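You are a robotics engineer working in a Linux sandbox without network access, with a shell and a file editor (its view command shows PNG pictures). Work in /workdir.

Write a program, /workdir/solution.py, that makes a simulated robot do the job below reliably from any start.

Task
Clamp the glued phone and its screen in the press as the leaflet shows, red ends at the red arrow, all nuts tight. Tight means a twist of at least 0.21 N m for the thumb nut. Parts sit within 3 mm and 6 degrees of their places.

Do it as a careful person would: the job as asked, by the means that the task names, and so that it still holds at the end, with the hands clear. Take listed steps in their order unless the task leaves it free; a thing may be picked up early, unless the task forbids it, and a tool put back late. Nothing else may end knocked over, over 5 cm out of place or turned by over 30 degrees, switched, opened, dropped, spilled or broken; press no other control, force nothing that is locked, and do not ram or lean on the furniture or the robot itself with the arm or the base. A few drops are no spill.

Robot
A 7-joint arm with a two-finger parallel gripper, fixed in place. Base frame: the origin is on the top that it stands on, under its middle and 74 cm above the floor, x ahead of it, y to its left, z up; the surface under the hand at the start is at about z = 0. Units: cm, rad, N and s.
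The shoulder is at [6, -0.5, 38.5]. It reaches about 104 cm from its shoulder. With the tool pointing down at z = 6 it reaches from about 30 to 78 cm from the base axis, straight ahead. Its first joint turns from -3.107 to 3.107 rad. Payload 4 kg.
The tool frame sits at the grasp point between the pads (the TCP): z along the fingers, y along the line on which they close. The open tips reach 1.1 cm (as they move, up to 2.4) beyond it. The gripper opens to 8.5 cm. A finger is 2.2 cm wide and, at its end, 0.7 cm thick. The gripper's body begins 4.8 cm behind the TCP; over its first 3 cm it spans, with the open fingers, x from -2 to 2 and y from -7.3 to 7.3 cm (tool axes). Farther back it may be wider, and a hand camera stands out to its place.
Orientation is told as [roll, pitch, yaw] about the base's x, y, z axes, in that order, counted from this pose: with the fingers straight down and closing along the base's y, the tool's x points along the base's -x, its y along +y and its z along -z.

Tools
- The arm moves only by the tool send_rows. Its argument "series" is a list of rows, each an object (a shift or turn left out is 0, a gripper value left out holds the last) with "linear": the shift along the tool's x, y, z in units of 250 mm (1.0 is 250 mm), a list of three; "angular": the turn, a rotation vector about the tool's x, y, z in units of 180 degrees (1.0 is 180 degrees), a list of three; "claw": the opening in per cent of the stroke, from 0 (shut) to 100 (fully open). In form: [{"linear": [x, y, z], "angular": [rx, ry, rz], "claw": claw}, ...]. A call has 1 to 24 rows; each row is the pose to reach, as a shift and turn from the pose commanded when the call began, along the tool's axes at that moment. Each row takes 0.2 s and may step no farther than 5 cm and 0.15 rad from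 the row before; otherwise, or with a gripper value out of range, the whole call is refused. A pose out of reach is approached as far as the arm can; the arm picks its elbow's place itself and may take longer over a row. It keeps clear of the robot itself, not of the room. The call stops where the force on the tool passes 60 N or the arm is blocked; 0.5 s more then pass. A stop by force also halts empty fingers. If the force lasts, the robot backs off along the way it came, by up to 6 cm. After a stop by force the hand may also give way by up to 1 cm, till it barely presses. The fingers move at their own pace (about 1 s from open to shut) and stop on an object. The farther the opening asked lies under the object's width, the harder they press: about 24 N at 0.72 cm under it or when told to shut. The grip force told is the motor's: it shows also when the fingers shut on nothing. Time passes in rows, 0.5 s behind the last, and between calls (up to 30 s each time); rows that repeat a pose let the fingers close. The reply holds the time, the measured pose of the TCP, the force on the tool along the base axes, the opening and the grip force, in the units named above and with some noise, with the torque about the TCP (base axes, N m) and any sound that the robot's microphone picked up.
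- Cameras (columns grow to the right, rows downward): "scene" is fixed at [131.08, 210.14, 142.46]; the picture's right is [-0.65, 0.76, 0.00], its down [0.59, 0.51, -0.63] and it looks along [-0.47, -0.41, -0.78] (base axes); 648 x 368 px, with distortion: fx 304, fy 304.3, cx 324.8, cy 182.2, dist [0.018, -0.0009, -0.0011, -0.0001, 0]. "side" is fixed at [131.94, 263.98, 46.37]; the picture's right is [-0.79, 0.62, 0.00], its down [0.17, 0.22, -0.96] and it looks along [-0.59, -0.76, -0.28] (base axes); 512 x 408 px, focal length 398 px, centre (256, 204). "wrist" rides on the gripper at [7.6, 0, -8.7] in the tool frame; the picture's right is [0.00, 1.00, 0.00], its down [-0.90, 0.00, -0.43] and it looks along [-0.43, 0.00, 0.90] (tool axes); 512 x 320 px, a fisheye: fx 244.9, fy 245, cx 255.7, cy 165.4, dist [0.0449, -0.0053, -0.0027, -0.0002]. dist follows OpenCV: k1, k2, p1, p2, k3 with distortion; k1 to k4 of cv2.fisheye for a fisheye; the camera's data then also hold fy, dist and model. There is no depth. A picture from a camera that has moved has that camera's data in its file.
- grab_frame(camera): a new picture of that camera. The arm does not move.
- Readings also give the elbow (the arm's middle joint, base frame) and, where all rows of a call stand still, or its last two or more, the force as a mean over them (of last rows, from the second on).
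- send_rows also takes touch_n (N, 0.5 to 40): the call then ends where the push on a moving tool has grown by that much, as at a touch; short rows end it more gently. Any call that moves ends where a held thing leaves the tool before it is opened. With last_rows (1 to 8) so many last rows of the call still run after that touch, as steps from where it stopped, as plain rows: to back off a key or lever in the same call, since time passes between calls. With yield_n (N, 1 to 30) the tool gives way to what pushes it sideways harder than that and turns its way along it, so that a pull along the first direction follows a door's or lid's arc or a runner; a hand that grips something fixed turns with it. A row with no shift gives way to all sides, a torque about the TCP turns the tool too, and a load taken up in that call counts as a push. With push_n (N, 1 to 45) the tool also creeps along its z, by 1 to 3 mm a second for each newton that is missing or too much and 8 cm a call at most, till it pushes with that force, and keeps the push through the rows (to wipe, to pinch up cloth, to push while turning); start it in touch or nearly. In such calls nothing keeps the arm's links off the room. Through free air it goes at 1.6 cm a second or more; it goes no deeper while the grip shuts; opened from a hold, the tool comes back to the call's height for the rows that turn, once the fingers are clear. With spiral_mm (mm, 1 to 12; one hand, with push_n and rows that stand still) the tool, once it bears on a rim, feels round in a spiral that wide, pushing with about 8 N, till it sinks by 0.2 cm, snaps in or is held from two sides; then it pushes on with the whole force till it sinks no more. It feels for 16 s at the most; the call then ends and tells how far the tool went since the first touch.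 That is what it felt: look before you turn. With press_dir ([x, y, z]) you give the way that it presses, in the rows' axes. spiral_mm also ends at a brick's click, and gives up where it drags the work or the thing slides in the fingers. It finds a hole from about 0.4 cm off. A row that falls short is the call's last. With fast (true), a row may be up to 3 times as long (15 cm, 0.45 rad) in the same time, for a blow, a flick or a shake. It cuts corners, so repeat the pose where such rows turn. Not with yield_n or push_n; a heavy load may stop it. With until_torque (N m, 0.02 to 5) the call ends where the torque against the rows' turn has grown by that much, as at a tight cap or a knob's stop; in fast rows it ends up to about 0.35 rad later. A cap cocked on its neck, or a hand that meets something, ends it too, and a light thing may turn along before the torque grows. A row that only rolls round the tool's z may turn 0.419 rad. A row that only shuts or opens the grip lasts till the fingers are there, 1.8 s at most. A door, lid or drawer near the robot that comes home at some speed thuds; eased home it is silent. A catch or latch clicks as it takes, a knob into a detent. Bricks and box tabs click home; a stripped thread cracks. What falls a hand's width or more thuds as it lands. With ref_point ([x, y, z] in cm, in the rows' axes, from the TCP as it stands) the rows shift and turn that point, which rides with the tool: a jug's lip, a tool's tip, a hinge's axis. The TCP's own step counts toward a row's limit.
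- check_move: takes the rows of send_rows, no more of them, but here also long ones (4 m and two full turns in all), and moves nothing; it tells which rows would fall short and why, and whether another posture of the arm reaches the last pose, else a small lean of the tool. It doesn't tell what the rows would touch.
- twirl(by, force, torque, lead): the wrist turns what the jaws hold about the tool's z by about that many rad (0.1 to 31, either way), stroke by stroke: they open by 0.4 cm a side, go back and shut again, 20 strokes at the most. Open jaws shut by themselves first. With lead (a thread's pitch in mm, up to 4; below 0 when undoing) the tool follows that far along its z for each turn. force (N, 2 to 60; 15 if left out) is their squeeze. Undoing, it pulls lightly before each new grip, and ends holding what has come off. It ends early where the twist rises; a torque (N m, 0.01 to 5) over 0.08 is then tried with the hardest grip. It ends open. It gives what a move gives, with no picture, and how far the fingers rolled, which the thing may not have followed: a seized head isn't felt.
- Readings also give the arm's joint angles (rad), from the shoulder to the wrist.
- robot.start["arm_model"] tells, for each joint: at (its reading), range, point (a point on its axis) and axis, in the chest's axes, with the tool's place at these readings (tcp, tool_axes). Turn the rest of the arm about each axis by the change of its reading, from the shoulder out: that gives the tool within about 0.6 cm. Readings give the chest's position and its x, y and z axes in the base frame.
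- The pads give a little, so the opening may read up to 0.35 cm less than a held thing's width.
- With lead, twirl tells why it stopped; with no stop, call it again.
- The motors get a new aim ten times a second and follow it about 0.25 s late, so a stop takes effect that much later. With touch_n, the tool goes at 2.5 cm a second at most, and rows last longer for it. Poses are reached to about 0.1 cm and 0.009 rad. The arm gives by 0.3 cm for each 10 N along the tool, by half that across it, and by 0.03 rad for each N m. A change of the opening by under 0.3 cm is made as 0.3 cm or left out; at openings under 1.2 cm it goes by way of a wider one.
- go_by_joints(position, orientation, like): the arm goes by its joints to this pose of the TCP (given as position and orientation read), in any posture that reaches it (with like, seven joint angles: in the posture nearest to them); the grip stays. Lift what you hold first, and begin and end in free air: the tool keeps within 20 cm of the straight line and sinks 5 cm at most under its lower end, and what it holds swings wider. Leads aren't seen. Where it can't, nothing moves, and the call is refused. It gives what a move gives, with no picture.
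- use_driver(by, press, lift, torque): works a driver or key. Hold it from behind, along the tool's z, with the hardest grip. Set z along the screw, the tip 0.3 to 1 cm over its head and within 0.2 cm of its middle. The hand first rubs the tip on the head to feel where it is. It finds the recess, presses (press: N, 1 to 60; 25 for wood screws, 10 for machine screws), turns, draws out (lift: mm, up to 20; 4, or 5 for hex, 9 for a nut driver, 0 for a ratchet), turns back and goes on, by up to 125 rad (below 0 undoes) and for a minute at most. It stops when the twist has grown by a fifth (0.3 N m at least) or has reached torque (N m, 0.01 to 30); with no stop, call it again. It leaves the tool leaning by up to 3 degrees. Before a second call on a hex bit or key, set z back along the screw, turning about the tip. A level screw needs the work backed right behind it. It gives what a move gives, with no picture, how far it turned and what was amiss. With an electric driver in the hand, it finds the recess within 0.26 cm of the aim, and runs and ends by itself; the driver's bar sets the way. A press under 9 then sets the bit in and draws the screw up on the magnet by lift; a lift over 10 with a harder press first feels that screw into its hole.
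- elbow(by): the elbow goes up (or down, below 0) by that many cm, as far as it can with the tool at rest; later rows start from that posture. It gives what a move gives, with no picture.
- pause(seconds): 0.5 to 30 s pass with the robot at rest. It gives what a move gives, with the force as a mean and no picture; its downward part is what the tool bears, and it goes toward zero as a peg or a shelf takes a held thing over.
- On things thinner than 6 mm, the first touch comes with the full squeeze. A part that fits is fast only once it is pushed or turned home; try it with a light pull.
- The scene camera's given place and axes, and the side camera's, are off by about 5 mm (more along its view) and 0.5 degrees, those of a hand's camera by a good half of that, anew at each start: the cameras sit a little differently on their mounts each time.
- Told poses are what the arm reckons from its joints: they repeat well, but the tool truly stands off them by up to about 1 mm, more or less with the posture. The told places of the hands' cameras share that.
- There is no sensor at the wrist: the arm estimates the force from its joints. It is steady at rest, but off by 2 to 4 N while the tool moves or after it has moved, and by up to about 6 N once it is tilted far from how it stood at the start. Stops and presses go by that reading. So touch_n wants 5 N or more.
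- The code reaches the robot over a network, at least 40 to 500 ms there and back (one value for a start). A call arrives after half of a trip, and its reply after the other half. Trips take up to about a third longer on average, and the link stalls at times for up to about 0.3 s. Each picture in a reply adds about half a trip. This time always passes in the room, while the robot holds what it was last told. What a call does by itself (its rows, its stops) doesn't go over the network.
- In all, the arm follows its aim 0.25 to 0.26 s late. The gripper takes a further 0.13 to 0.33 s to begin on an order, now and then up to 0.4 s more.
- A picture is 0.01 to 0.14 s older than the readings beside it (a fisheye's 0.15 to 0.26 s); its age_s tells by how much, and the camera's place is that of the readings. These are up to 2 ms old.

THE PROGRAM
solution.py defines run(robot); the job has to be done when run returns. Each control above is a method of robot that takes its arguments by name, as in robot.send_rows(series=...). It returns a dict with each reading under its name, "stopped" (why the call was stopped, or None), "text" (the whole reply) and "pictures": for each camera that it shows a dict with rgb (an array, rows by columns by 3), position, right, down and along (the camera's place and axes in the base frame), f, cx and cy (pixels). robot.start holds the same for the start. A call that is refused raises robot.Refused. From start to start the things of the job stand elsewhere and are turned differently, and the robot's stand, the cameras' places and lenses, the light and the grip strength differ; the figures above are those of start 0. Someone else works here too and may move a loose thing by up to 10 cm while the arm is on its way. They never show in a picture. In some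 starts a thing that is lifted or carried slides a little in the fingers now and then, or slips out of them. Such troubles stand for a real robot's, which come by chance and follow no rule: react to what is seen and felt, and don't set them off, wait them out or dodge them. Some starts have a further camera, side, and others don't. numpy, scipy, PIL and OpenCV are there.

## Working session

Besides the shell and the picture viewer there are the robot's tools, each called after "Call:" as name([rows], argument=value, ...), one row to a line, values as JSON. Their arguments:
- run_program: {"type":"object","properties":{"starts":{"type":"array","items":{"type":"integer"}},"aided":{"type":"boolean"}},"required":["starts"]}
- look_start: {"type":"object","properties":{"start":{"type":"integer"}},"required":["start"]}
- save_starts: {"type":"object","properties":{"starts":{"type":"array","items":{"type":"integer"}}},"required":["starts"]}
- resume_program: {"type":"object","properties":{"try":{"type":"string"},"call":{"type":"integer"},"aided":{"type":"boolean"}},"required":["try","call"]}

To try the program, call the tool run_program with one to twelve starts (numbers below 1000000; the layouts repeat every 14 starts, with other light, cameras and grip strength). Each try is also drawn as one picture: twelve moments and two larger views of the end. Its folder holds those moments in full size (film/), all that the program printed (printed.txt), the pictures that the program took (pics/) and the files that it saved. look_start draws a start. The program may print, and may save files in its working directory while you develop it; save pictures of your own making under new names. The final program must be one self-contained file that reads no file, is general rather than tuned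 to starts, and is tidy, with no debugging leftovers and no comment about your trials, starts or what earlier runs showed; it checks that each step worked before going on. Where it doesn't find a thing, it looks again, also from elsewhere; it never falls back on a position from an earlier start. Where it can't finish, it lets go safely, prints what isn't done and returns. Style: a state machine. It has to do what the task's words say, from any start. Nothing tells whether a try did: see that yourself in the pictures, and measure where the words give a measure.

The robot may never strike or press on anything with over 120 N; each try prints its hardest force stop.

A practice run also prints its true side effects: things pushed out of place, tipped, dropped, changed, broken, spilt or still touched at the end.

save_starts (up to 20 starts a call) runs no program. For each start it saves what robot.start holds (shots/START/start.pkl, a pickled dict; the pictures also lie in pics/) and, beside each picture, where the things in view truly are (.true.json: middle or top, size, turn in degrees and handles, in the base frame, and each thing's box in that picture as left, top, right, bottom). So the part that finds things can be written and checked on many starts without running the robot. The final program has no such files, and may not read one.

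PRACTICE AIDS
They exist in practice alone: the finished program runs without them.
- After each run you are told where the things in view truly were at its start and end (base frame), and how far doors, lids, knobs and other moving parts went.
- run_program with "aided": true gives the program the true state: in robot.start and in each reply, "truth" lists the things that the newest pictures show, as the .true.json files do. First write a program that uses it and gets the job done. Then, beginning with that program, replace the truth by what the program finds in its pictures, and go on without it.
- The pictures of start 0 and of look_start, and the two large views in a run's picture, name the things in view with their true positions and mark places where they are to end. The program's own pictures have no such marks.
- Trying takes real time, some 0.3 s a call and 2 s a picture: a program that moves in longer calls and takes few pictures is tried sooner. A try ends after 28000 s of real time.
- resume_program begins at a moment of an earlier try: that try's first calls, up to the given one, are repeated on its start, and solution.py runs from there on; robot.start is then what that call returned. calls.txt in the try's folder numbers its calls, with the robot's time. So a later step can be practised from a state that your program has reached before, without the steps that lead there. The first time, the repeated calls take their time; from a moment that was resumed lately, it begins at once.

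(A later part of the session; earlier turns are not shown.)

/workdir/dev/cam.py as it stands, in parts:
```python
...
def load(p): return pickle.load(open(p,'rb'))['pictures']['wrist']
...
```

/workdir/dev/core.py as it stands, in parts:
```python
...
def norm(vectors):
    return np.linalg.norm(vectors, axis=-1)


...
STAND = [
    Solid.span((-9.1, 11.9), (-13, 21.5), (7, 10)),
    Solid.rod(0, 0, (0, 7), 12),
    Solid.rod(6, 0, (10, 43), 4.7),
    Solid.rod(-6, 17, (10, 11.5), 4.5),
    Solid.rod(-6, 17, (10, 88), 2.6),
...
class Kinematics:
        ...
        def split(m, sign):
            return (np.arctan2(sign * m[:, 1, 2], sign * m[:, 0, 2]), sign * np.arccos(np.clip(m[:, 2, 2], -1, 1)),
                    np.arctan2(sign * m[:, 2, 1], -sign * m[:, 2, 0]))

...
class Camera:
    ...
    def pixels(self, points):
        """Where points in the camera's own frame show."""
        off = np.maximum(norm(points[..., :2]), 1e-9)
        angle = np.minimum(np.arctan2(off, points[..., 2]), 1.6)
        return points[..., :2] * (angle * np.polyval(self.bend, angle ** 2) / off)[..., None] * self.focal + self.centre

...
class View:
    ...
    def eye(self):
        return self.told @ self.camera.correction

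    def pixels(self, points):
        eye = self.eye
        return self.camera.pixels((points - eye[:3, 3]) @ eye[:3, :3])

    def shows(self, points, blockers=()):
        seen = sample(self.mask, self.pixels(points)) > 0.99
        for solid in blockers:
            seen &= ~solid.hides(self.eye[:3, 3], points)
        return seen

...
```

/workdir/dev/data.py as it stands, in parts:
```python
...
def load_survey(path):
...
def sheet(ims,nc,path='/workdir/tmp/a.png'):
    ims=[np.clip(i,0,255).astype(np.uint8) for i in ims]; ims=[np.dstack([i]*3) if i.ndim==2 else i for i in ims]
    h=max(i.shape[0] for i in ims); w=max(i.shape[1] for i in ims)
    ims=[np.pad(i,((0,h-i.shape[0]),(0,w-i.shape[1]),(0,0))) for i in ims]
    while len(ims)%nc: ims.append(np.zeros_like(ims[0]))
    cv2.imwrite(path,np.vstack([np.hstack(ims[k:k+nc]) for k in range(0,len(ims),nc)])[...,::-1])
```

```bash
cd /workdir && cat dev/src/30_arm.py dev/src/40_camera.py dev/src/50_room.py dev/collect1.py
```

```text
# ---------------------------------------------------------------------------- motion

UPRIGHT_TOOL = np.diag([-1.0, 1.0, -1.0, 1.0])
SWIVELS = (0, 0.4, -0.4, 0.8, -0.8, 1.2, -1.2)


class Arm:
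    """Moves the robot and keeps its latest readings."""

    def __init__(self, robot):
        self.robot = robot
        self.kinematics = Kinematics(robot.start)
        self.random = np.random.default_rng(0)
        self.note(robot.start)

    def note(self, reply):
        self.reply = reply
        self.pose = shift(reply['position']) @ turn(Rotation.from_euler('xyz', reply['orientation']).as_rotvec()) @ UPRIGHT_TOOL
        self.joints = np.array(reply['joint angles'])
        self.opening = reply['opening']
        return reply['stopped']

    def rest(self, seconds=0.5):
        self.note(self.robot.pause(seconds=seconds))

    def rows(self, poses):
        steps = invert(self.pose) @ np.asarray(poses)
        return [{'linear': (step[:3, 3] / 25).tolist(), 'angular': (rotation_of(step) / math.pi).tolist()} for step in steps]

    def send(self, poses, opening=None, **options):
        """Runs one call of rows; returns why it was stopped, or None."""
        claw = {} if opening is None else {'claw': float(np.clip(100 * opening / STROKE, 0, 100))}
        return self.note(self.robot.send_rows(series=[{**row, **claw} for row in self.rows(poses)], **options))

    def glide(self, target, stride=2.0, **options):
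        """Moves the tool straight to the target; returns why it was stopped, or None."""
        step = invert(self.pose) @ target
        count = math.ceil(max(norm(step[:3, 3]) / stride, norm(rotation_of(step)) / 0.08, 1))
        poses = between(self.pose, target, np.arange(1, count + 1) / count)
        for first in range(0, count, 24):
            stopped = self.send(poses[first:first + 24], **options)
            if stopped:
                return stopped
        return None

    def grip(self, opening):
        return self.send([self.pose] * 2, opening)

    def postures(self, tools, space):
        """The handiest posture for each tool pose and its cost, which is infinite where there is none."""
        options = grid(SWIVELS, (0, 1))
        every = np.repeat(tools, len(options), 0)
        swivel, flip = np.tile(options, (len(tools), 1)).T
        joints = self.kinematics.posture(every, swivel, flip > 0)
        cost = np.full(len(every), np.inf)
        likely = np.flatnonzero((np.abs(joints) < self.kinematics.high + 0.05).all(1))
        if len(likely):
            joints[likely], reached = self.kinematics.solve(every[likely], joints[likely])
            room = (self.kinematics.high - np.abs(joints[likely])).clip(max=1)
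            gap = space.arm_gap(joints[likely])
            strain = (np.maximum(0, (0.6, 0.3, 0.6, 0.08, 0.9, 0.3, 0.9) - room) ** 2).sum(1)
            cost[likely] = np.where(reached & (gap > 0.5), 0.5 * np.abs(swivel[likely]) + 3 * strain + 0.2 * np.maximum(0, 5 - gap), np.inf)
        cost, joints = cost.reshape(len(tools), -1), joints.reshape(len(tools), -1, 7)
        return joints[np.arange(len(tools)), cost.argmin(1)], cost.min(1)

    def route(self, goal, space, barred):
        """Postures that lead from here to the goal clear of everything, by a lazy search over raised waypoints."""
        kinematics, count = self.kinematics, 60
        ends = np.array([self.joints, goal])
        end_places, end_gaps = kinematics.forward(ends)[0][:, :3, 3], space.gap(ends)
        share = np.r_[0, 0, 0, 1, 1, 1, self.random.uniform(0, 1, count).round(1)][:, None]
        seeds = ends[0] + share * (ends[1] - ends[0])
        lifts = np.r_[[Z * height for height in (4, 10, 20) * 2], self.random.uniform((-15, -15, 3), (15, 15, 30), (count, 3))]
        tools = shift(lifts) @ kinematics.forward(seeds)[0]
        seeds[6:] += self.random.normal(0, 0.4, (count, 7)) * (0, 0, 1, 0, 1, 0, 0)
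        vias = kinematics.solve(tools, seeds, steps=6, spare=0.1)[0]
        nodes = np.r_[ends, vias[space.gap(vias) > np.minimum(end_gaps.min(), 2.0)]]
        places = kinematics.forward(nodes)[0][:, :3, 3]
        lengths = norm((nodes[:, None] - nodes) * (20, 20, 12, 15, 8, 8, 3)) + norm(places[:, None] - places) + 6

        def is_free(a, b):
            if any(np.abs(nodes[[a, b]] - pair).max() < 0.08 for pair in barred):
                return False
            path = np.linspace(nodes[a], nodes[b], int(lengths[a, b] / 2.2) + 2)
            away = norm(kinematics.forward(path)[0][:, None, :3, 3] - end_places)
            return (space.gap(path) >= np.minimum(1.8, (end_gaps - 0.15 + 0.1 * away).min(1))).all()

        queue, done = [(lengths[0, 1], 0.0, [0])], set()
        while queue:
            _, cost, path = heapq.heappop(queue)
            if path[-1] in done or (len(path) > 1 and not is_free(*path[-2:])):
                continue
            if path[-1] == 1:
                return nodes[path]
            done.add(path[-1])
            for node in set(range(len(nodes))) - done:
                total = cost + lengths[path[-1], node]
                heapq.heappush(queue, (total + lengths[node, 1], total, path + [node]))
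        return None

    def travel(self, goal, space):
        """Goes by the joints to a posture; returns why it was stopped, or None."""
        barred = []
        for _ in range(6):
            route = self.route(goal, space, barred)
            if route is None:
                continue
            try:
                for leg in zip(route, route[1:]):
                    pieces = math.ceil(max(np.abs(leg[1] - leg[0])[:6].max() / 0.7, 1))
                    for joints in np.linspace(*leg, pieces + 1)[1:]:
                        tool = self.kinematics.forward(joints)[0]
                        angles = Rotation.from_matrix((tool @ UPRIGHT_TOOL)[:3, :3]).as_euler('xyz')
                        stopped = self.note(self.robot.go_by_joints(
                            position=tool[:3, 3].tolist(), orientation=angles.tolist(), like=joints.tolist()))
                        if stopped:
                            return stopped
                return None
            except self.robot.Refused:
                barred.append(np.array(leg))
        raise Trouble('there is no free way for the arm')


# ---------------------------------------------------------------------------- the wrist camera

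TABLE_COLOUR = np.array([1.22, 1.0, 0.75])


def ramp(values, zero, one):
    return np.clip((values - zero) / (one - zero), 0, 1)


def told_place(picture):
    axes = np.stack([picture['right'], picture['down'], picture['along']], 1)
    return shift(picture['position']) @ turn(Rotation.from_matrix(axes).as_rotvec())


class Camera:
    """The fisheye lens, its place on the hand and its colour balance."""

    def __init__(self, picture, tool):
        self.focal = np.array([picture['f'], picture['fy']])
        self.centre = np.array([picture['cx'], picture['cy']])
        self.bend = np.r_[picture['dist'][::-1], 1]
        self.size = np.array(picture['rgb'].shape[1::-1])
        self.mount = invert(tool) @ told_place(picture)
        self.correction = np.eye(4)
        self.gain = TABLE_COLOUR / (185, 148, 105)
        self.masks = {}

    def pixels(self, points):
        """Where points in the camera's own frame show."""
        off = np.maximum(norm(points[..., :2]), 1e-9)
        angle = np.minimum(np.arctan2(off, points[..., 2]), 1.6)
        return points[..., :2] * (angle * np.polyval(self.bend, angle ** 2) / off)[..., None] * self.focal + self.centre

    def mask(self, opening):
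        """1 where the picture shows the room, 0 on the fingers and outside the lens's circle."""
        key = round(opening, 1)
        if key not in self.masks:
            mask = np.zeros(self.size[::-1], np.uint8)
            cv2.circle(mask, self.centre.astype(int).tolist(), int(1.1 * self.focal[0]), 1, -1)
            for solid in finger_solids(opening) + PALM[:1]:
                outline = self.pixels(apply(invert(self.mount), solid.beads(1.0)[:, :3]))
                cv2.fillConvexPoly(mask, cv2.convexHull(outline.astype(np.int32)), 0)
            self.masks[key] = cv2.erode(mask, np.ones((9, 9)), borderValue=0).astype(np.float32)
        return self.masks[key]

    def balance(self, views):
        """Scales the colours so that the table's wood gets its known colour."""
        colours = np.vstack([view.rgb[view.mask > 0][::7] for view in views]).astype(float)
        red, green, blue = colours.T
        warmth = (red - blue) / (red + blue + 1)
        wood = colours[(warmth > 0.19) & (warmth < 0.42) & (np.abs(2 * green - red - blue) < 0.4 * (red - blue)) & (red > 60)]
        if len(wood) > 500:
            unclipped = wood[wood[:, 0] < 250]
            tint = np.median(unclipped / unclipped[:, 1:2], 0)
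            self.gain = TABLE_COLOUR / (tint * np.median(wood[:, 1]))


def sample(image, pixels):
    """The image's values at pixel positions of any shape, 0 outside."""
    flat = pixels.reshape(-1, 2).astype(np.float32)
    padded = np.resize(flat, (-(-len(flat) // 1024), 1024, 2))
    values = cv2.remap(image, padded, None, cv2.INTER_LINEAR)
    return values.reshape((-1,) + image.shape[2:])[:len(flat)].reshape(pixels.shape[:-1] + image.shape[2:])


class View:
    """One picture, with the place that it was taken from."""

    def __init__(self, camera, picture, tool, opening):
        self.camera, self.tool, self.opening = camera, tool, opening
        self.rgb, self.told = picture['rgb'], told_place(picture)
        self.mask = camera.mask(opening)

    @property
    def eye(self):
        return self.told @ self.camera.correction

    def pixels(self, points):
        eye = self.eye
        return self.camera.pixels((points - eye[:3, 3]) @ eye[:3, :3])

    def shows(self, points, blockers=()):
        seen = sample(self.mask, self.pixels(points)) > 0.99
        for solid in blockers:
            seen &= ~solid.hides(self.eye[:3, 3], points)
        return seen

    @cached_property
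    def colours(self):
        return cv2.GaussianBlur(self.rgb.astype(np.float32), (0, 0), 0.6) * self.camera.gain.astype(np.float32)


# ---------------------------------------------------------------------------- the room

FLOOR = Solid.span((-300, 300), (-300, 300), (-50, 0))
CEILING = Solid.span((-300, 300), (-300, 300), (94, 150))
TALLEST = 28


def warmth(colours):
    return (colours[..., 0] - colours[..., 2]) / (colours[..., 0] + colours[..., 2] + 0.02)


def find_table(views):
    """The table's top, from the wood's colour and its straight edges."""
    axis = np.arange(-130, 150)
    points = grid(axis, axis, [0])
    total, colours = np.zeros(len(points)), np.zeros((len(points), 3))
    for view in views:
        distance = norm(points - view.eye[:3, 3])
        weight = view.shows(points, STAND) * (distance < 135) / distance ** 2
        total += weight
        colours += weight[:, None] * sample(view.colours, view.pixels(points))
    colours = cv2.GaussianBlur((colours / (total[:, None] + 1e-12)).reshape(len(axis), -1, 3), (0, 0), 0.7)
    warm, seen = warmth(colours), cv2.erode((total > 0).astype(np.uint8).reshape(len(axis), -1), np.ones((7, 7)))
    wood = cv2.morphologyEx(((warm > 0.195) & (warm < 0.36) & (colours[..., 1] > 0.4)).astype(np.uint8), cv2.MORPH_OPEN, np.ones((4, 4)))
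    count, labels, stats, _ = cv2.connectedComponentsWithStats(cv2.dilate(wood, np.ones((13, 13))))
    if count < 2:
        raise Trouble('the table is not to be seen')
    top = labels == 1 + stats[1:, cv2.CC_STAT_AREA].argmax()
    slopes = np.stack(np.gradient(np.clip(warm, 0.08, 0.22)), -1)[top & (seen > 0)]
    places = points[(top & (seen > 0)).ravel(), :2]

    def straightness(yaw):
        normals = about(Z, yaw)[:2, :2].T
        return sum((np.bincount((places @ n + 300).astype(int), slopes @ n) ** 2).sum() for n in normals)

    yaw = max(np.radians(np.arange(0.25, 90, 0.5)), key=straightness)
    low, high = np.percentile(apply(about(Z, -yaw), points[(top & (wood > 0)).ravel()]), (0.2, 99.8), axis=0)
    return Solid(about(Z, yaw) @ shift((low + high) / 2), tuple((high - low) / 2))


def find_walls(table, views):
    """A wall is taken to stand at each edge of the table beyond which the brownish floor does not show."""
    walls = []
    for side in range(4):
        frame, edge, length = table.pose @ about(Z, side * math.pi / 2), table.half[side % 2], table.half[1 - side % 2]
        beyond = apply(frame, grid(edge + np.arange(4, 14, 2), np.arange(-length, length, 2), [0]))
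        seen = np.concatenate([warmth(sample(view.colours, view.pixels(beyond)))[view.shows(beyond, STAND)] for view in views])
        if len(seen) < 100 or (seen > 0.07).mean() < 0.3:
            walls.append(Solid.span((edge - 2, 300), (-300, 300), (-50, 150)).moved(frame))
    return walls


import pickle
def snap(arm,cam,log):
    arm.rest(); r=arm.robot.grab_frame(camera='wrist'); p=r['pictures']['wrist']
    log.append(dict(picture=p,tool=arm.pose,opening=arm.opening,joints=arm.joints,truth=r.get('truth')))
    return View(cam,p,arm.pose,arm.opening)
def run(robot):
    f=open('log.txt','w'); P=lambda *a:print(*a,file=f,flush=True)
    g0=robot.go_by_joints
    def gbj(**k):
        try: r=g0(**k)
        except robot.Refused as e: P('REFUSED',np.round(k['position'],1),np.round(k['like'],2),e); raise
        if r['stopped']: print('STOP',r['stopped'])
        return r
    robot.go_by_joints=gbj
    arm=Arm(robot); cam=Camera(robot.start['pictures']['wrist'],arm.pose); log=[]
    log.append(dict(picture=robot.start['pictures']['wrist'],tool=arm.pose,opening=arm.opening,joints=arm.joints,truth=robot.start.get('truth')))
    views=[View(cam,robot.start['pictures']['wrist'],arm.pose,arm.opening)]
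    p=arm.pose[:3,3]; P(arm.glide(shift([0,0,38-p[2]])@arm.pose))
    slab=FLOOR.moved(shift(Z*TALLEST))
    space=Space(arm.kinematics,STAND+[slab,CEILING],STROKE)
    az=np.clip(math.atan2(p[1],p[0]-6),-1,1); 
    sgn=-np.sign(arm.joints[6])
    for k in (-1,0,1):
        T=level(6+42*math.cos(az),42*math.sin(az),42,az+k*2.0*sgn)@DOWNWARD
        q,c=arm.postures(T[None],space); P(q.round(2),c,arm.travel(q[0],space))
        views.append(snap(arm,cam,log))
    cam.balance(views); used=[]
    for it in range(10):
        table=find_table(views); P(table.pose[:2,3].round(),np.degrees(yaw_of(table.pose)),np.round(table.half))
        space=Space(arm.kinematics,STAND+[slab,CEILING]+walls_round(table),STROKE)
        cells=grid(np.arange(-100,120,5),np.arange(-110,110,5),[0]); cells=cells[(table.distance(cells)<3)&(norm(cells-[6,0,0])<108)&(STAND[1].distance(cells)>1)]
        def quality(eyes):
            loc=apply(invert(eyes),cells); d=norm(loc)
            q=sample(cam.mask(STROKE),cam.pixels(loc))*np.minimum(1,(50/d)**2*eyes[:,None,2,3]/d)
            for s in STAND[:5]:
                for i in range(len(eyes)): q[i]*=~s.hides(eyes[i,:3,3],cells)
            return q
        g=grid((32,46,60,72),np.arange(-2.1,2.2,.3),np.arange(-2,2.1,1.0),(0,.45,-.45))
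        tools=about(Z,g[:,1]); tools=shift([6,0,34])@tools@shift(g[:,:1]*X)@about(Z,g[:,2])@DOWNWARD@about(Y,g[:,3])
        tools=tools[(space.hand_gap(tools)>3)&(table.distance(tools[:,:3,3]*[1,1,0])<5)]
        Q=quality(tools@cam.mount); have=quality(np.array([v.eye for v in views])).sum(0)
        gain=(np.minimum(Q,np.maximum(0,2-have))*np.exp(-have)).sum(1)
        for u in used: gain[norm(tools[:,:3,3]-u)<8]=0
        top=np.argsort(-gain)[:60]; qs,cost=arm.postures(tools[top],space); b=(gain[top]/(1+.5*cost)).argmax(); used.append(tools[top[b],:3,3])
        P('gain',gain[top[b]].round(1),cost[b].round(2),len(tools),used[-1].round(),np.percentile(have,[2,10,50]).round(2))
        try: P(arm.travel(qs[b],space),np.abs(arm.joints-qs[b]).max().round(3))
        except Trouble as e: P(e,qs[b].round(2)); print('noway'); continue
        views.append(snap(arm,cam,log))
    pickle.dump(log,open('survey.pkl','wb'))
```

```bash
cd /workdir && cat dev/data.py dev/mock.py dev/layouts.py dev/build.py py
```

```text
import sys,pickle,glob,numpy as np,cv2
sys.path.insert(0,'/workdir/dev')
from core import *
def load_survey(path):
    log=pickle.load(open(path,'rb')); cam=Camera(log[0]['picture'],log[0]['tool'])
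    views=[View(cam,e['picture'],e['tool'],e['opening']) for e in log]; cam.balance(views[:4])
    truth=[]
    for e in log:
        tr=e.get('truth') or []
        for t in tr:
            if not any(o['name']==t['name'] and np.hypot(*(np.array(o['centre'][:2])-t['centre'][:2]))<1.0 for o in truth): truth.append(t)
    return cam,views,truth
def sheet(ims,nc,path='/workdir/tmp/a.png'):
    ims=[np.clip(i,0,255).astype(np.uint8) for i in ims]; ims=[np.dstack([i]*3) if i.ndim==2 else i for i in ims]
    h=max(i.shape[0] for i in ims); w=max(i.shape[1] for i in ims)
    ims=[np.pad(i,((0,h-i.shape[0]),(0,w-i.shape[1]),(0,0))) for i in ims]
    while len(ims)%nc: ims.append(np.zeros_like(ims[0]))
    cv2.imwrite(path,np.vstack([np.hstack(ims[k:k+nc]) for k in range(0,len(ims),nc)])[...,::-1])
import sys,pickle,numpy as np
sys.path.insert(0,'/workdir/dev')
from core import *
class Mock:
    class Refused(Exception): pass
    def __init__(s,n):
        s.start=pickle.load(open(f'/workdir/shots/{n}/start.pkl','rb')); s.k=Kinematics(s.start); s.q=np.array(s.start['joint angles']); s.op=8.51; s.calls=0
    def rep(s,stopped=None):
        T=s.k.forward(s.q)[0]; s.calls+=1
        return {'stopped':stopped,'position':T[:3,3].tolist(),'orientation':Rotation.from_matrix((T@UPRIGHT_TOOL)[:3,:3]).as_euler('xyz').tolist(),'joint angles':s.q.tolist(),'opening':s.op,'grasp_force':0,'text':'','contact_force':[0,0,0]}
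    def pause(s,seconds): return s.rep()
    def go_by_joints(s,position,orientation,like): s.q=np.array(like); return s.rep()
    def send_rows(s,series,**kw):
        T=s.k.forward(s.q)[0]
        for r in series:
            s.q,ok=s.k.solve(T@shift(np.array(r['linear'])*25)@turn(np.array(r['angular'])*np.pi),s.q,spare=0)
            if 'claw' in r: s.op=r['claw']*.0852
        return s.rep()
    def grab_frame(s,camera): return {'pictures':s.start['pictures']}
import json,glob,pickle,numpy as np,cv2
def truth(n):
    out=[]
    for k in range(n%14,34,14):
        for f in glob.glob(f'/workdir/shots/{k}/pics/*.true.json'):
            for t in json.load(open(f))['things']:
                if not any(o['name']==t['name'] and np.hypot(*(np.array(o['centre'][:2])-t['centre'][:2]))<1.0 for o in out): out.append(t)
    return out
if __name__=='__main__':
    ims=[]
    for n in range(14):
        T=truth(n); S=2.4; im=np.full((400,400,3),255,np.uint8)
        P=lambda x,y:(int(200-y*S),int(320-x*S))
        cv2.circle(im,P(6,0),int(24.2*S),(200,200,200)); cv2.circle(im,P(6,0),int(72.5*S),(200,200,200)); cv2.rectangle(im,P(-9,-13),P(12,21.5),(100,100,100))
        col={'press base':(0,0,0),'silicone pad':(0,180,0),'glued phone':(0,140,220),'new screen':(120,0,0),'clear press plate':(160,160,160),'stop peg':(255,0,0),'spring bush':(0,0,255),'thumb nut':(0,200,220)}
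        from collections import Counter
        for t in T:
            c=col.get(t['name'],(255,0,255)); a=np.radians(t['yaw']); R=np.array([[np.cos(a),-np.sin(a)],[np.sin(a),np.cos(a)]])
            pts=[P(*(np.array(t['centre'][:2])+R@(np.array(t['size'][:2])*s/2))) for s in ([1,1],[1,-1],[-1,-1],[-1,1])]
            cv2.polylines(im,[np.array(pts)],True,c,1 if t['size'][0]>4 else 2)
        cv2.putText(im,f'L{n}',(5,20),0,.7,(0,0,0),2); ims.append(im)
        print(n,dict(Counter(t['name'] for t in T)))
    ims+= [ims[0]*0]*2
    cv2.imwrite('/workdir/tmp/a.png',np.vstack([np.hstack(ims[k:k+4]) for k in range(0,16,4)]))
import sys,glob,os
d=os.path.dirname(os.path.abspath(__file__))
src=''.join(open(f).read() for f in sorted(glob.glob(d+'/src/*.py'))).rstrip()+'\n'
open(d+'/core.py','w').write(src)
if len(sys.argv)>1:
    extra='' if sys.argv[1]=='final' else '\n\n'+'\n\n'.join(open(f).read() for f in sys.argv[1:])
    open(d+'/../solution.py','w').write(src+extra)
#!/bin/sh
PYTHONPATH=/workdir/dev:$PYTHONPATH exec python3 "$@"
```

```bash
cd /workdir && cat tmp/t4.py; cat tmp/t5.py; ls runs; ls runs/003_start8 runs/006_start6 runs/007_start6; python3 -c "
import json;d=json.load(open('shots/0/pics/000_wrist.true.json'));print(json.dumps(d)[:1500])"
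```

```text
from data import *
import sys
ims=[]
for name in sys.argv[1:]:
    cam,views,truth=load_survey(f'/workdir/runs/{name}/survey.pkl')
    t=find_table(views[:4]); 
    if t.half[1]>t.half[0]: t=Solid(t.pose@about(Z,math.pi/2),(t.half[1],t.half[0],0))
    ax,ay=np.arange(-66,66,.25),np.arange(-38,38,.25); pts=apply(t.pose,grid(ax,ay,[1.2]))
    w=np.array([v.shows(pts,STAND)*((v.eye[2,3]-1)/norm(pts-v.eye[:3,3])**3)**2 for v in views]); col=np.array([sample(v.colours,v.pixels(pts)) for v in views])
    col=(col*w[...,None]).sum(0)/(w.sum(0)[:,None]+1e-20); im=np.ascontiguousarray(col.reshape(len(ax),-1,3).transpose(1,0,2)[::-1]*150); cv2.putText(im,name,(5,15),0,.5,(255,0,255),1); ims.append(im)
sheet(ims,3)
from data import *
rows=[]; names=['glued phone','new screen','thumb nut','stop peg','spring bush','clear press plate','press base']
cols={n:[] for n in names}
for path in [f'/workdir/runs/{n}/survey.pkl' for n in '011_start4 011_start12 011_start13 011_start16 011_start28 011_start29 011_start19 011_start21 010_start0 010_start6 010_start7 010_start10'.split()]:
    cam,views,truth=load_survey(path); row=[]
    for n in names:
        ts=[t for t in truth if t['name']==n]
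        best=sorted([(norm(np.array(t['centre'])-v.eye[:3,3]),i,j) for j,t in enumerate(ts) for i,v in enumerate(views) if v.shows(np.array([t['centre']]),STAND)[0]])
        for d,i,j in (best[0],best[min(2,len(best)-1)]):
            v=views[i]; p=v.pixels(np.array(ts[j]['centre'])); s=int(245/d*(ts[j]['size'][0]/2+2))
            row.append(cv2.resize(cv2.getRectSubPix(v.colours*150,(2*s,2*s),tuple(map(float,p))),(112,112),interpolation=cv2.INTER_CUBIC))
    rows+=row
sheet(rows,14)
002_start4
003_start8
004_start12
005_start12
006_start6
007_start6
008_start6
010_start0
010_start1
010_start10
010_start11
010_start2
010_start3
010_start4
010_start5
010_start6
010_start7
010_start8
010_start9
011_start12
011_start13
011_start16
011_start19
011_start21
011_start28
011_start29
011_start4
runs/003_start8:
base0.pkl
base1.pkl
base2.pkl
base3.pkl
base4.pkl
bush0.pkl
bush1.pkl
calls.txt
film
film.png
nut0.pkl
peg0.pkl
peg1.pkl
phone1.pkl
pics
plate1.pkl
printed.txt
solution.py
stand0.pkl
stand2.pkl

runs/006_start6:
ba.pkl
ba_r.pkl
bb.pkl
bb_r.pkl
bc.pkl
bc_r.pkl
calls.txt
film
film.png
la.pkl
la_r.pkl
lb.pkl
lb_r.pkl
lc.pkl
lc_r.pkl
ld.pkl
ld_r.pkl
le.pkl
le_r.pkl
o.pkl
o_r.pkl
pa0.pkl
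pa0_r.pkl
pa1.pkl
pa1_r.pkl
pa2.pkl
pa2_r.pkl
pb0.pkl
pb0_r.pkl
pb1.pkl
pb1_r.pkl
pb2.pkl
pb2_r.pkl
pc0.pkl
pc0_r.pkl
pc1.pkl
pc1_r.pkl
pc2.pkl
pc2_r.pkl
pd0.pkl
pd0_r.pkl
pd1.pkl
pd1_r.pkl
pd2.pkl
pd2_r.pkl
pe0.pkl
pe0_r.pkl
pe1.pkl
pe1_r.pkl
pe2.pkl
pe2_r.pkl
pf0.pkl
pf0_r.pkl
pf1.pkl
pf1_r.pkl
pf2.pkl
pf2_r.pkl
pics
printed.txt
solution.py

runs/007_start6:
ba.pkl
ba_r.pkl
bb.pkl
bb_r.pkl
bc.pkl
bc_r.pkl
calls.txt
film
film.png
na.pkl
na_r.pkl
nb.pkl
nb_r.pkl
nc0.pkl
nc0_r.pkl
nc1.pkl
nc1_r.pkl
nc2.pkl
nc2_r.pkl
nc3.pkl
nc3_r.pkl
nc4.pkl
nc4_r.pkl
pics
printed.txt
solution.py
{"time_s": 0.0, "things": [{"name": "press base", "centre": [42.2, 27.0, 4.1], "size": [21.0, 12.4, 8.2], "yaw": 155.0, "tilt": 0, "foot_top_z": [0.0, 8.2], "box": [425, 9, 540, 149]}, {"name": "silicone pad", "centre": [77.2, 18.4, 0.5], "size": [12.3, 5.8, 1.0], "yaw": -71.0, "tilt": 0, "foot_top_z": [0.0, 1.0], "box": [390, 208, 436, 241]}, {"name": "glued phone", "centre": [63.9, 40.1, 1.6], "size": [12.4, 5.9, 0.7], "yaw": -144.0, "tilt": 0, "foot_top_z": [1.2, 1.9], "box": [480, 154, 499, 200]}, {"name": "new screen", "centre": [76.4, 49.1, 1.3], "size": [12.4, 5.9, 0.3], "yaw": -144.0, "tilt": 0, "foot_top_z": [1.2, 1.5], "box": [481, 196, 500, 232]}, {"name": "silicone pad", "centre": [59.8, 8.4, 0.5], "size": [12.3, 5.8, 1.0], "yaw": -173.0, "tilt": 0, "foot_top_z": [0.0, 1.0], "box": [384, 130, 417, 189]}, {"name": "clear press plate", "centre": [44.6, -15.0, 1.9], "size": [20.6, 11.6, 3.8], "yaw": -143.0, "tilt": 0, "foot_top_z": [0.0, 3.8], "box": [226, 5, 354, 144]}, {"name": "stop peg", "centre": [27.4, -3.6, 1.9], "size": [1.4, 1.4, 3.8], "yaw": -179.0, "tilt": 0, "foot_top_z": [0.0, 3.8], "box": [358, -29, 377, -13]}, {"name": "stop peg", "centre": [58.7, -7.5, 1.9], "size": [1.4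, 1.4, 3.8], "yaw": -164.0, "tilt": 0, "foot_top_z": [0.0, 3.8], "box": [326, 152, 337, 165]}, {"name": "stop peg", "centre": [32.8, 19.2, 1.9], "size": [1.4, 1.4, 3.8], "yaw": -171.0, "tilt": 0, "foot_top_z": [0.0, 3.8], "box": [458, 29, 478, 45]}, {"name": "stop peg", "centre": [61.5
```

View /workdir/start0/pics/000_wrist.png

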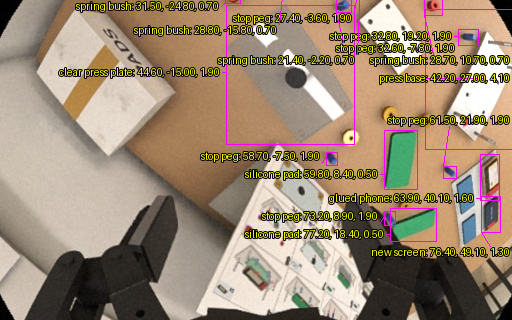

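```bash
cd /workdir && cat > tmp/t5.py <<'E'
from data import *
rows=[]; names=['glued phone','new screen','thumb nut','stop peg','spring bush','clear press plate','press base']
for path in [f'/workdir/runs/{n}/survey.pkl' for n in '011_start4 011_start12 011_start13 011_start16 011_start28 011_start29 011_start19 011_start21 010_start0 010_start6 010_start7 010_start10'.split()]:
    cam,views,truth=load_survey(path); row=[]
    for n in names:
        ts=[t for t in truth if t['name']==n]
        best=sorted([(norm(np.array(t['centre'])-v.eye[:3,3]),i,j) for j,t in enumerate(ts) for i,v in enumerate(views) if v.shows(np.array([t['centre']]),STAND)[0]])
        if not best: row+=[np.zeros((112,112,3))]*2; continue
        for d,i,j in (best[0],best[min(2,len(best)-1)]):
            v=views[i]; p=v.pixels(np.array(ts[j]['centre'])); s=int(245/d*(ts[j]['size'][0]/2+2))
            row.append(cv2.resize(cv2.getRectSubPix(v.colours*150,(2*s,2*s),tuple(map(float,p))),(112,112),interpolation=cv2.INTER_CUBIC))
    rows+=row
sheet(rows,14)
E
python3 dev/build.py && ./py tmp/t5.py && echo ok
```

```text
ok
```

View /workdir/tmp/a.png

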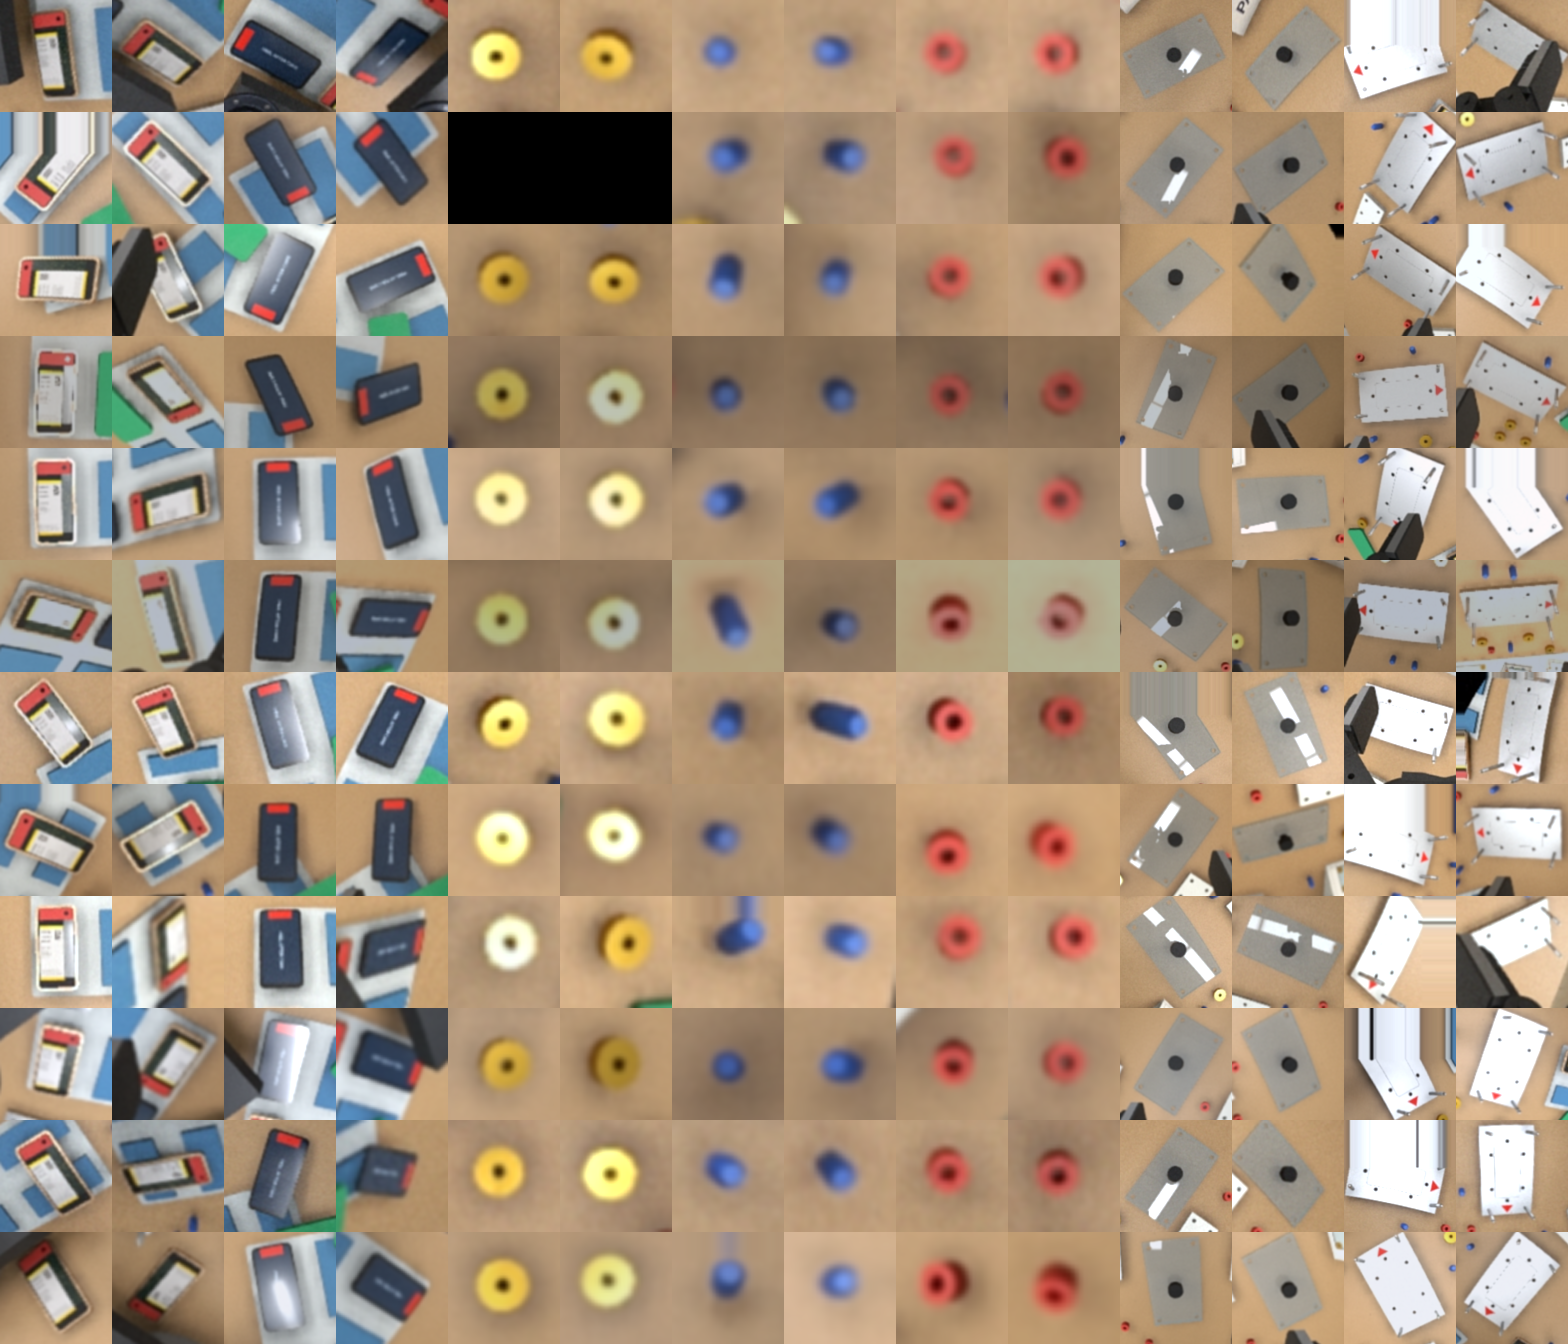

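```bash
cd /workdir && cat > tmp/t6.py <<'E'
from data import *
ims=[]
for n in '011_start16 011_start29'.split():
    cam,views,truth=load_survey(f'/workdir/runs/{n}/survey.pkl'); print(n,cam.gain*255,[round(float((v.rgb[v.mask>0][:,0]>250).mean()),2) for v in views])
    ims+=[views[k].rgb for k in (2,4,5,6,7,8)]
sheet(ims,3)
for p in sorted(glob.glob('/workdir/runs/01*/survey.pkl')):
    cam,views,truth=load_survey(p); print(p[14:-11],(cam.gain*255).round(2),[round(float((v.rgb[v.mask>0][:,0]>250).mean()),2) for v in views][:8])
E
./py tmp/t6.py
```

```text
011_start16 [1.2635045  1.30102041 1.33058905] [0.46, 0.07, 0.1, 0.39, 0.0, 0.12, 0.06, 0.04, 0.04, 0.09, 0.05, 0.03, 0.0, 0.09]
011_start29 [1.19906052 1.24390244 1.31584456] [0.52, 0.54, 0.51, 0.26, 0.17, 0.14, 0.16, 0.14, 0.54, 0.59, 0.28, 0.35, 0.13]
010_start0 [1.77 1.88 1.93] [0.05, 0.05, 0.0, 0.06, 0.0, 0.0, 0.0, 0.06]
010_start1 [1.72 1.81 1.87] [0.12, 0.01, 0.04, 0.03, 0.0, 0.0, 0.0, 0.0]
010_start10 [1.58 1.59 1.65] [0.2, 0.21, 0.03, 0.08, 0.03, 0.0]
010_start11 [1.65 1.63 1.7 ] [0.0, 0.0, 0.0, 0.0, 0.0, 0.0]
010_start2 [1.41 1.46 1.53] [0.02, 0.01, 0.06, 0.0, 0.1, 0.05, 0.0]
010_start3 [1.73 1.88 2.12] [0.07, 0.13, 0.01, 0.06, 0.0, 0.03, 0.0, 0.0]
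010_start5 [1.63 1.63 1.68] [0.0, 0.01, 0.08, 0.01, 0.06, 0.0, 0.01, 0.01]
010_start6 [2.15 2.16 2.21] [0.0, 0.0, 0.0, 0.0, 0.0, 0.0, 0.0]
010_start7 [1.93 2.06 2.18] [0.01, 0.03, 0.01, 0.01, 0.0, 0.03, 0.0, 0.0]
010_start8 [1.66 1.72 1.8 ] [0.01, 0.13, 0.06, 0.13, 0.03, 0.0, 0.0, 0.0]
010_start9 [1.73 1.78 1.9 ] [0.04, 0.0, 0.0, 0.0, 0.0, 0.12, 0.0, 0.0]
011_start12 [1.66 1.7  1.73] [0.01, 0.05, 0.01, 0.08, 0.0, 0.0, 0.0, 0.02]
011_start13 [1.66 1.73 1.82] [0.04, 0.02, 0.05, 0.04, 0.0, 0.0, 0.01, 0.04]
011_start16 [1.26 1.3  1.33] [0.46, 0.07, 0.1, 0.39, 0.0, 0.12, 0.06, 0.04]
011_start19 [1.83 1.88 2.01] [0.02, 0.07, 0.0, 0.01, 0.0, 0.03, 0.0, 0.0]
011_start21 [2.02 2.16 2.31] [0.01, 0.0, 0.0, 0.0, 0.0, 0.0, 0.0, 0.0]
011_start28 [1.78 1.67 1.68] [0.0, 0.0, 0.0, 0.0, 0.01, 0.0, 0.0, 0.0]
011_start29 [1.2  1.24 1.32] [0.52, 0.54, 0.51, 0.26, 0.17, 0.14, 0.16, 0.14]
011_start4 [1.85 1.88 1.98] [0.01, 0.0, 0.0, 0.04, 0.0, 0.0, 0.0, 0.0]
```

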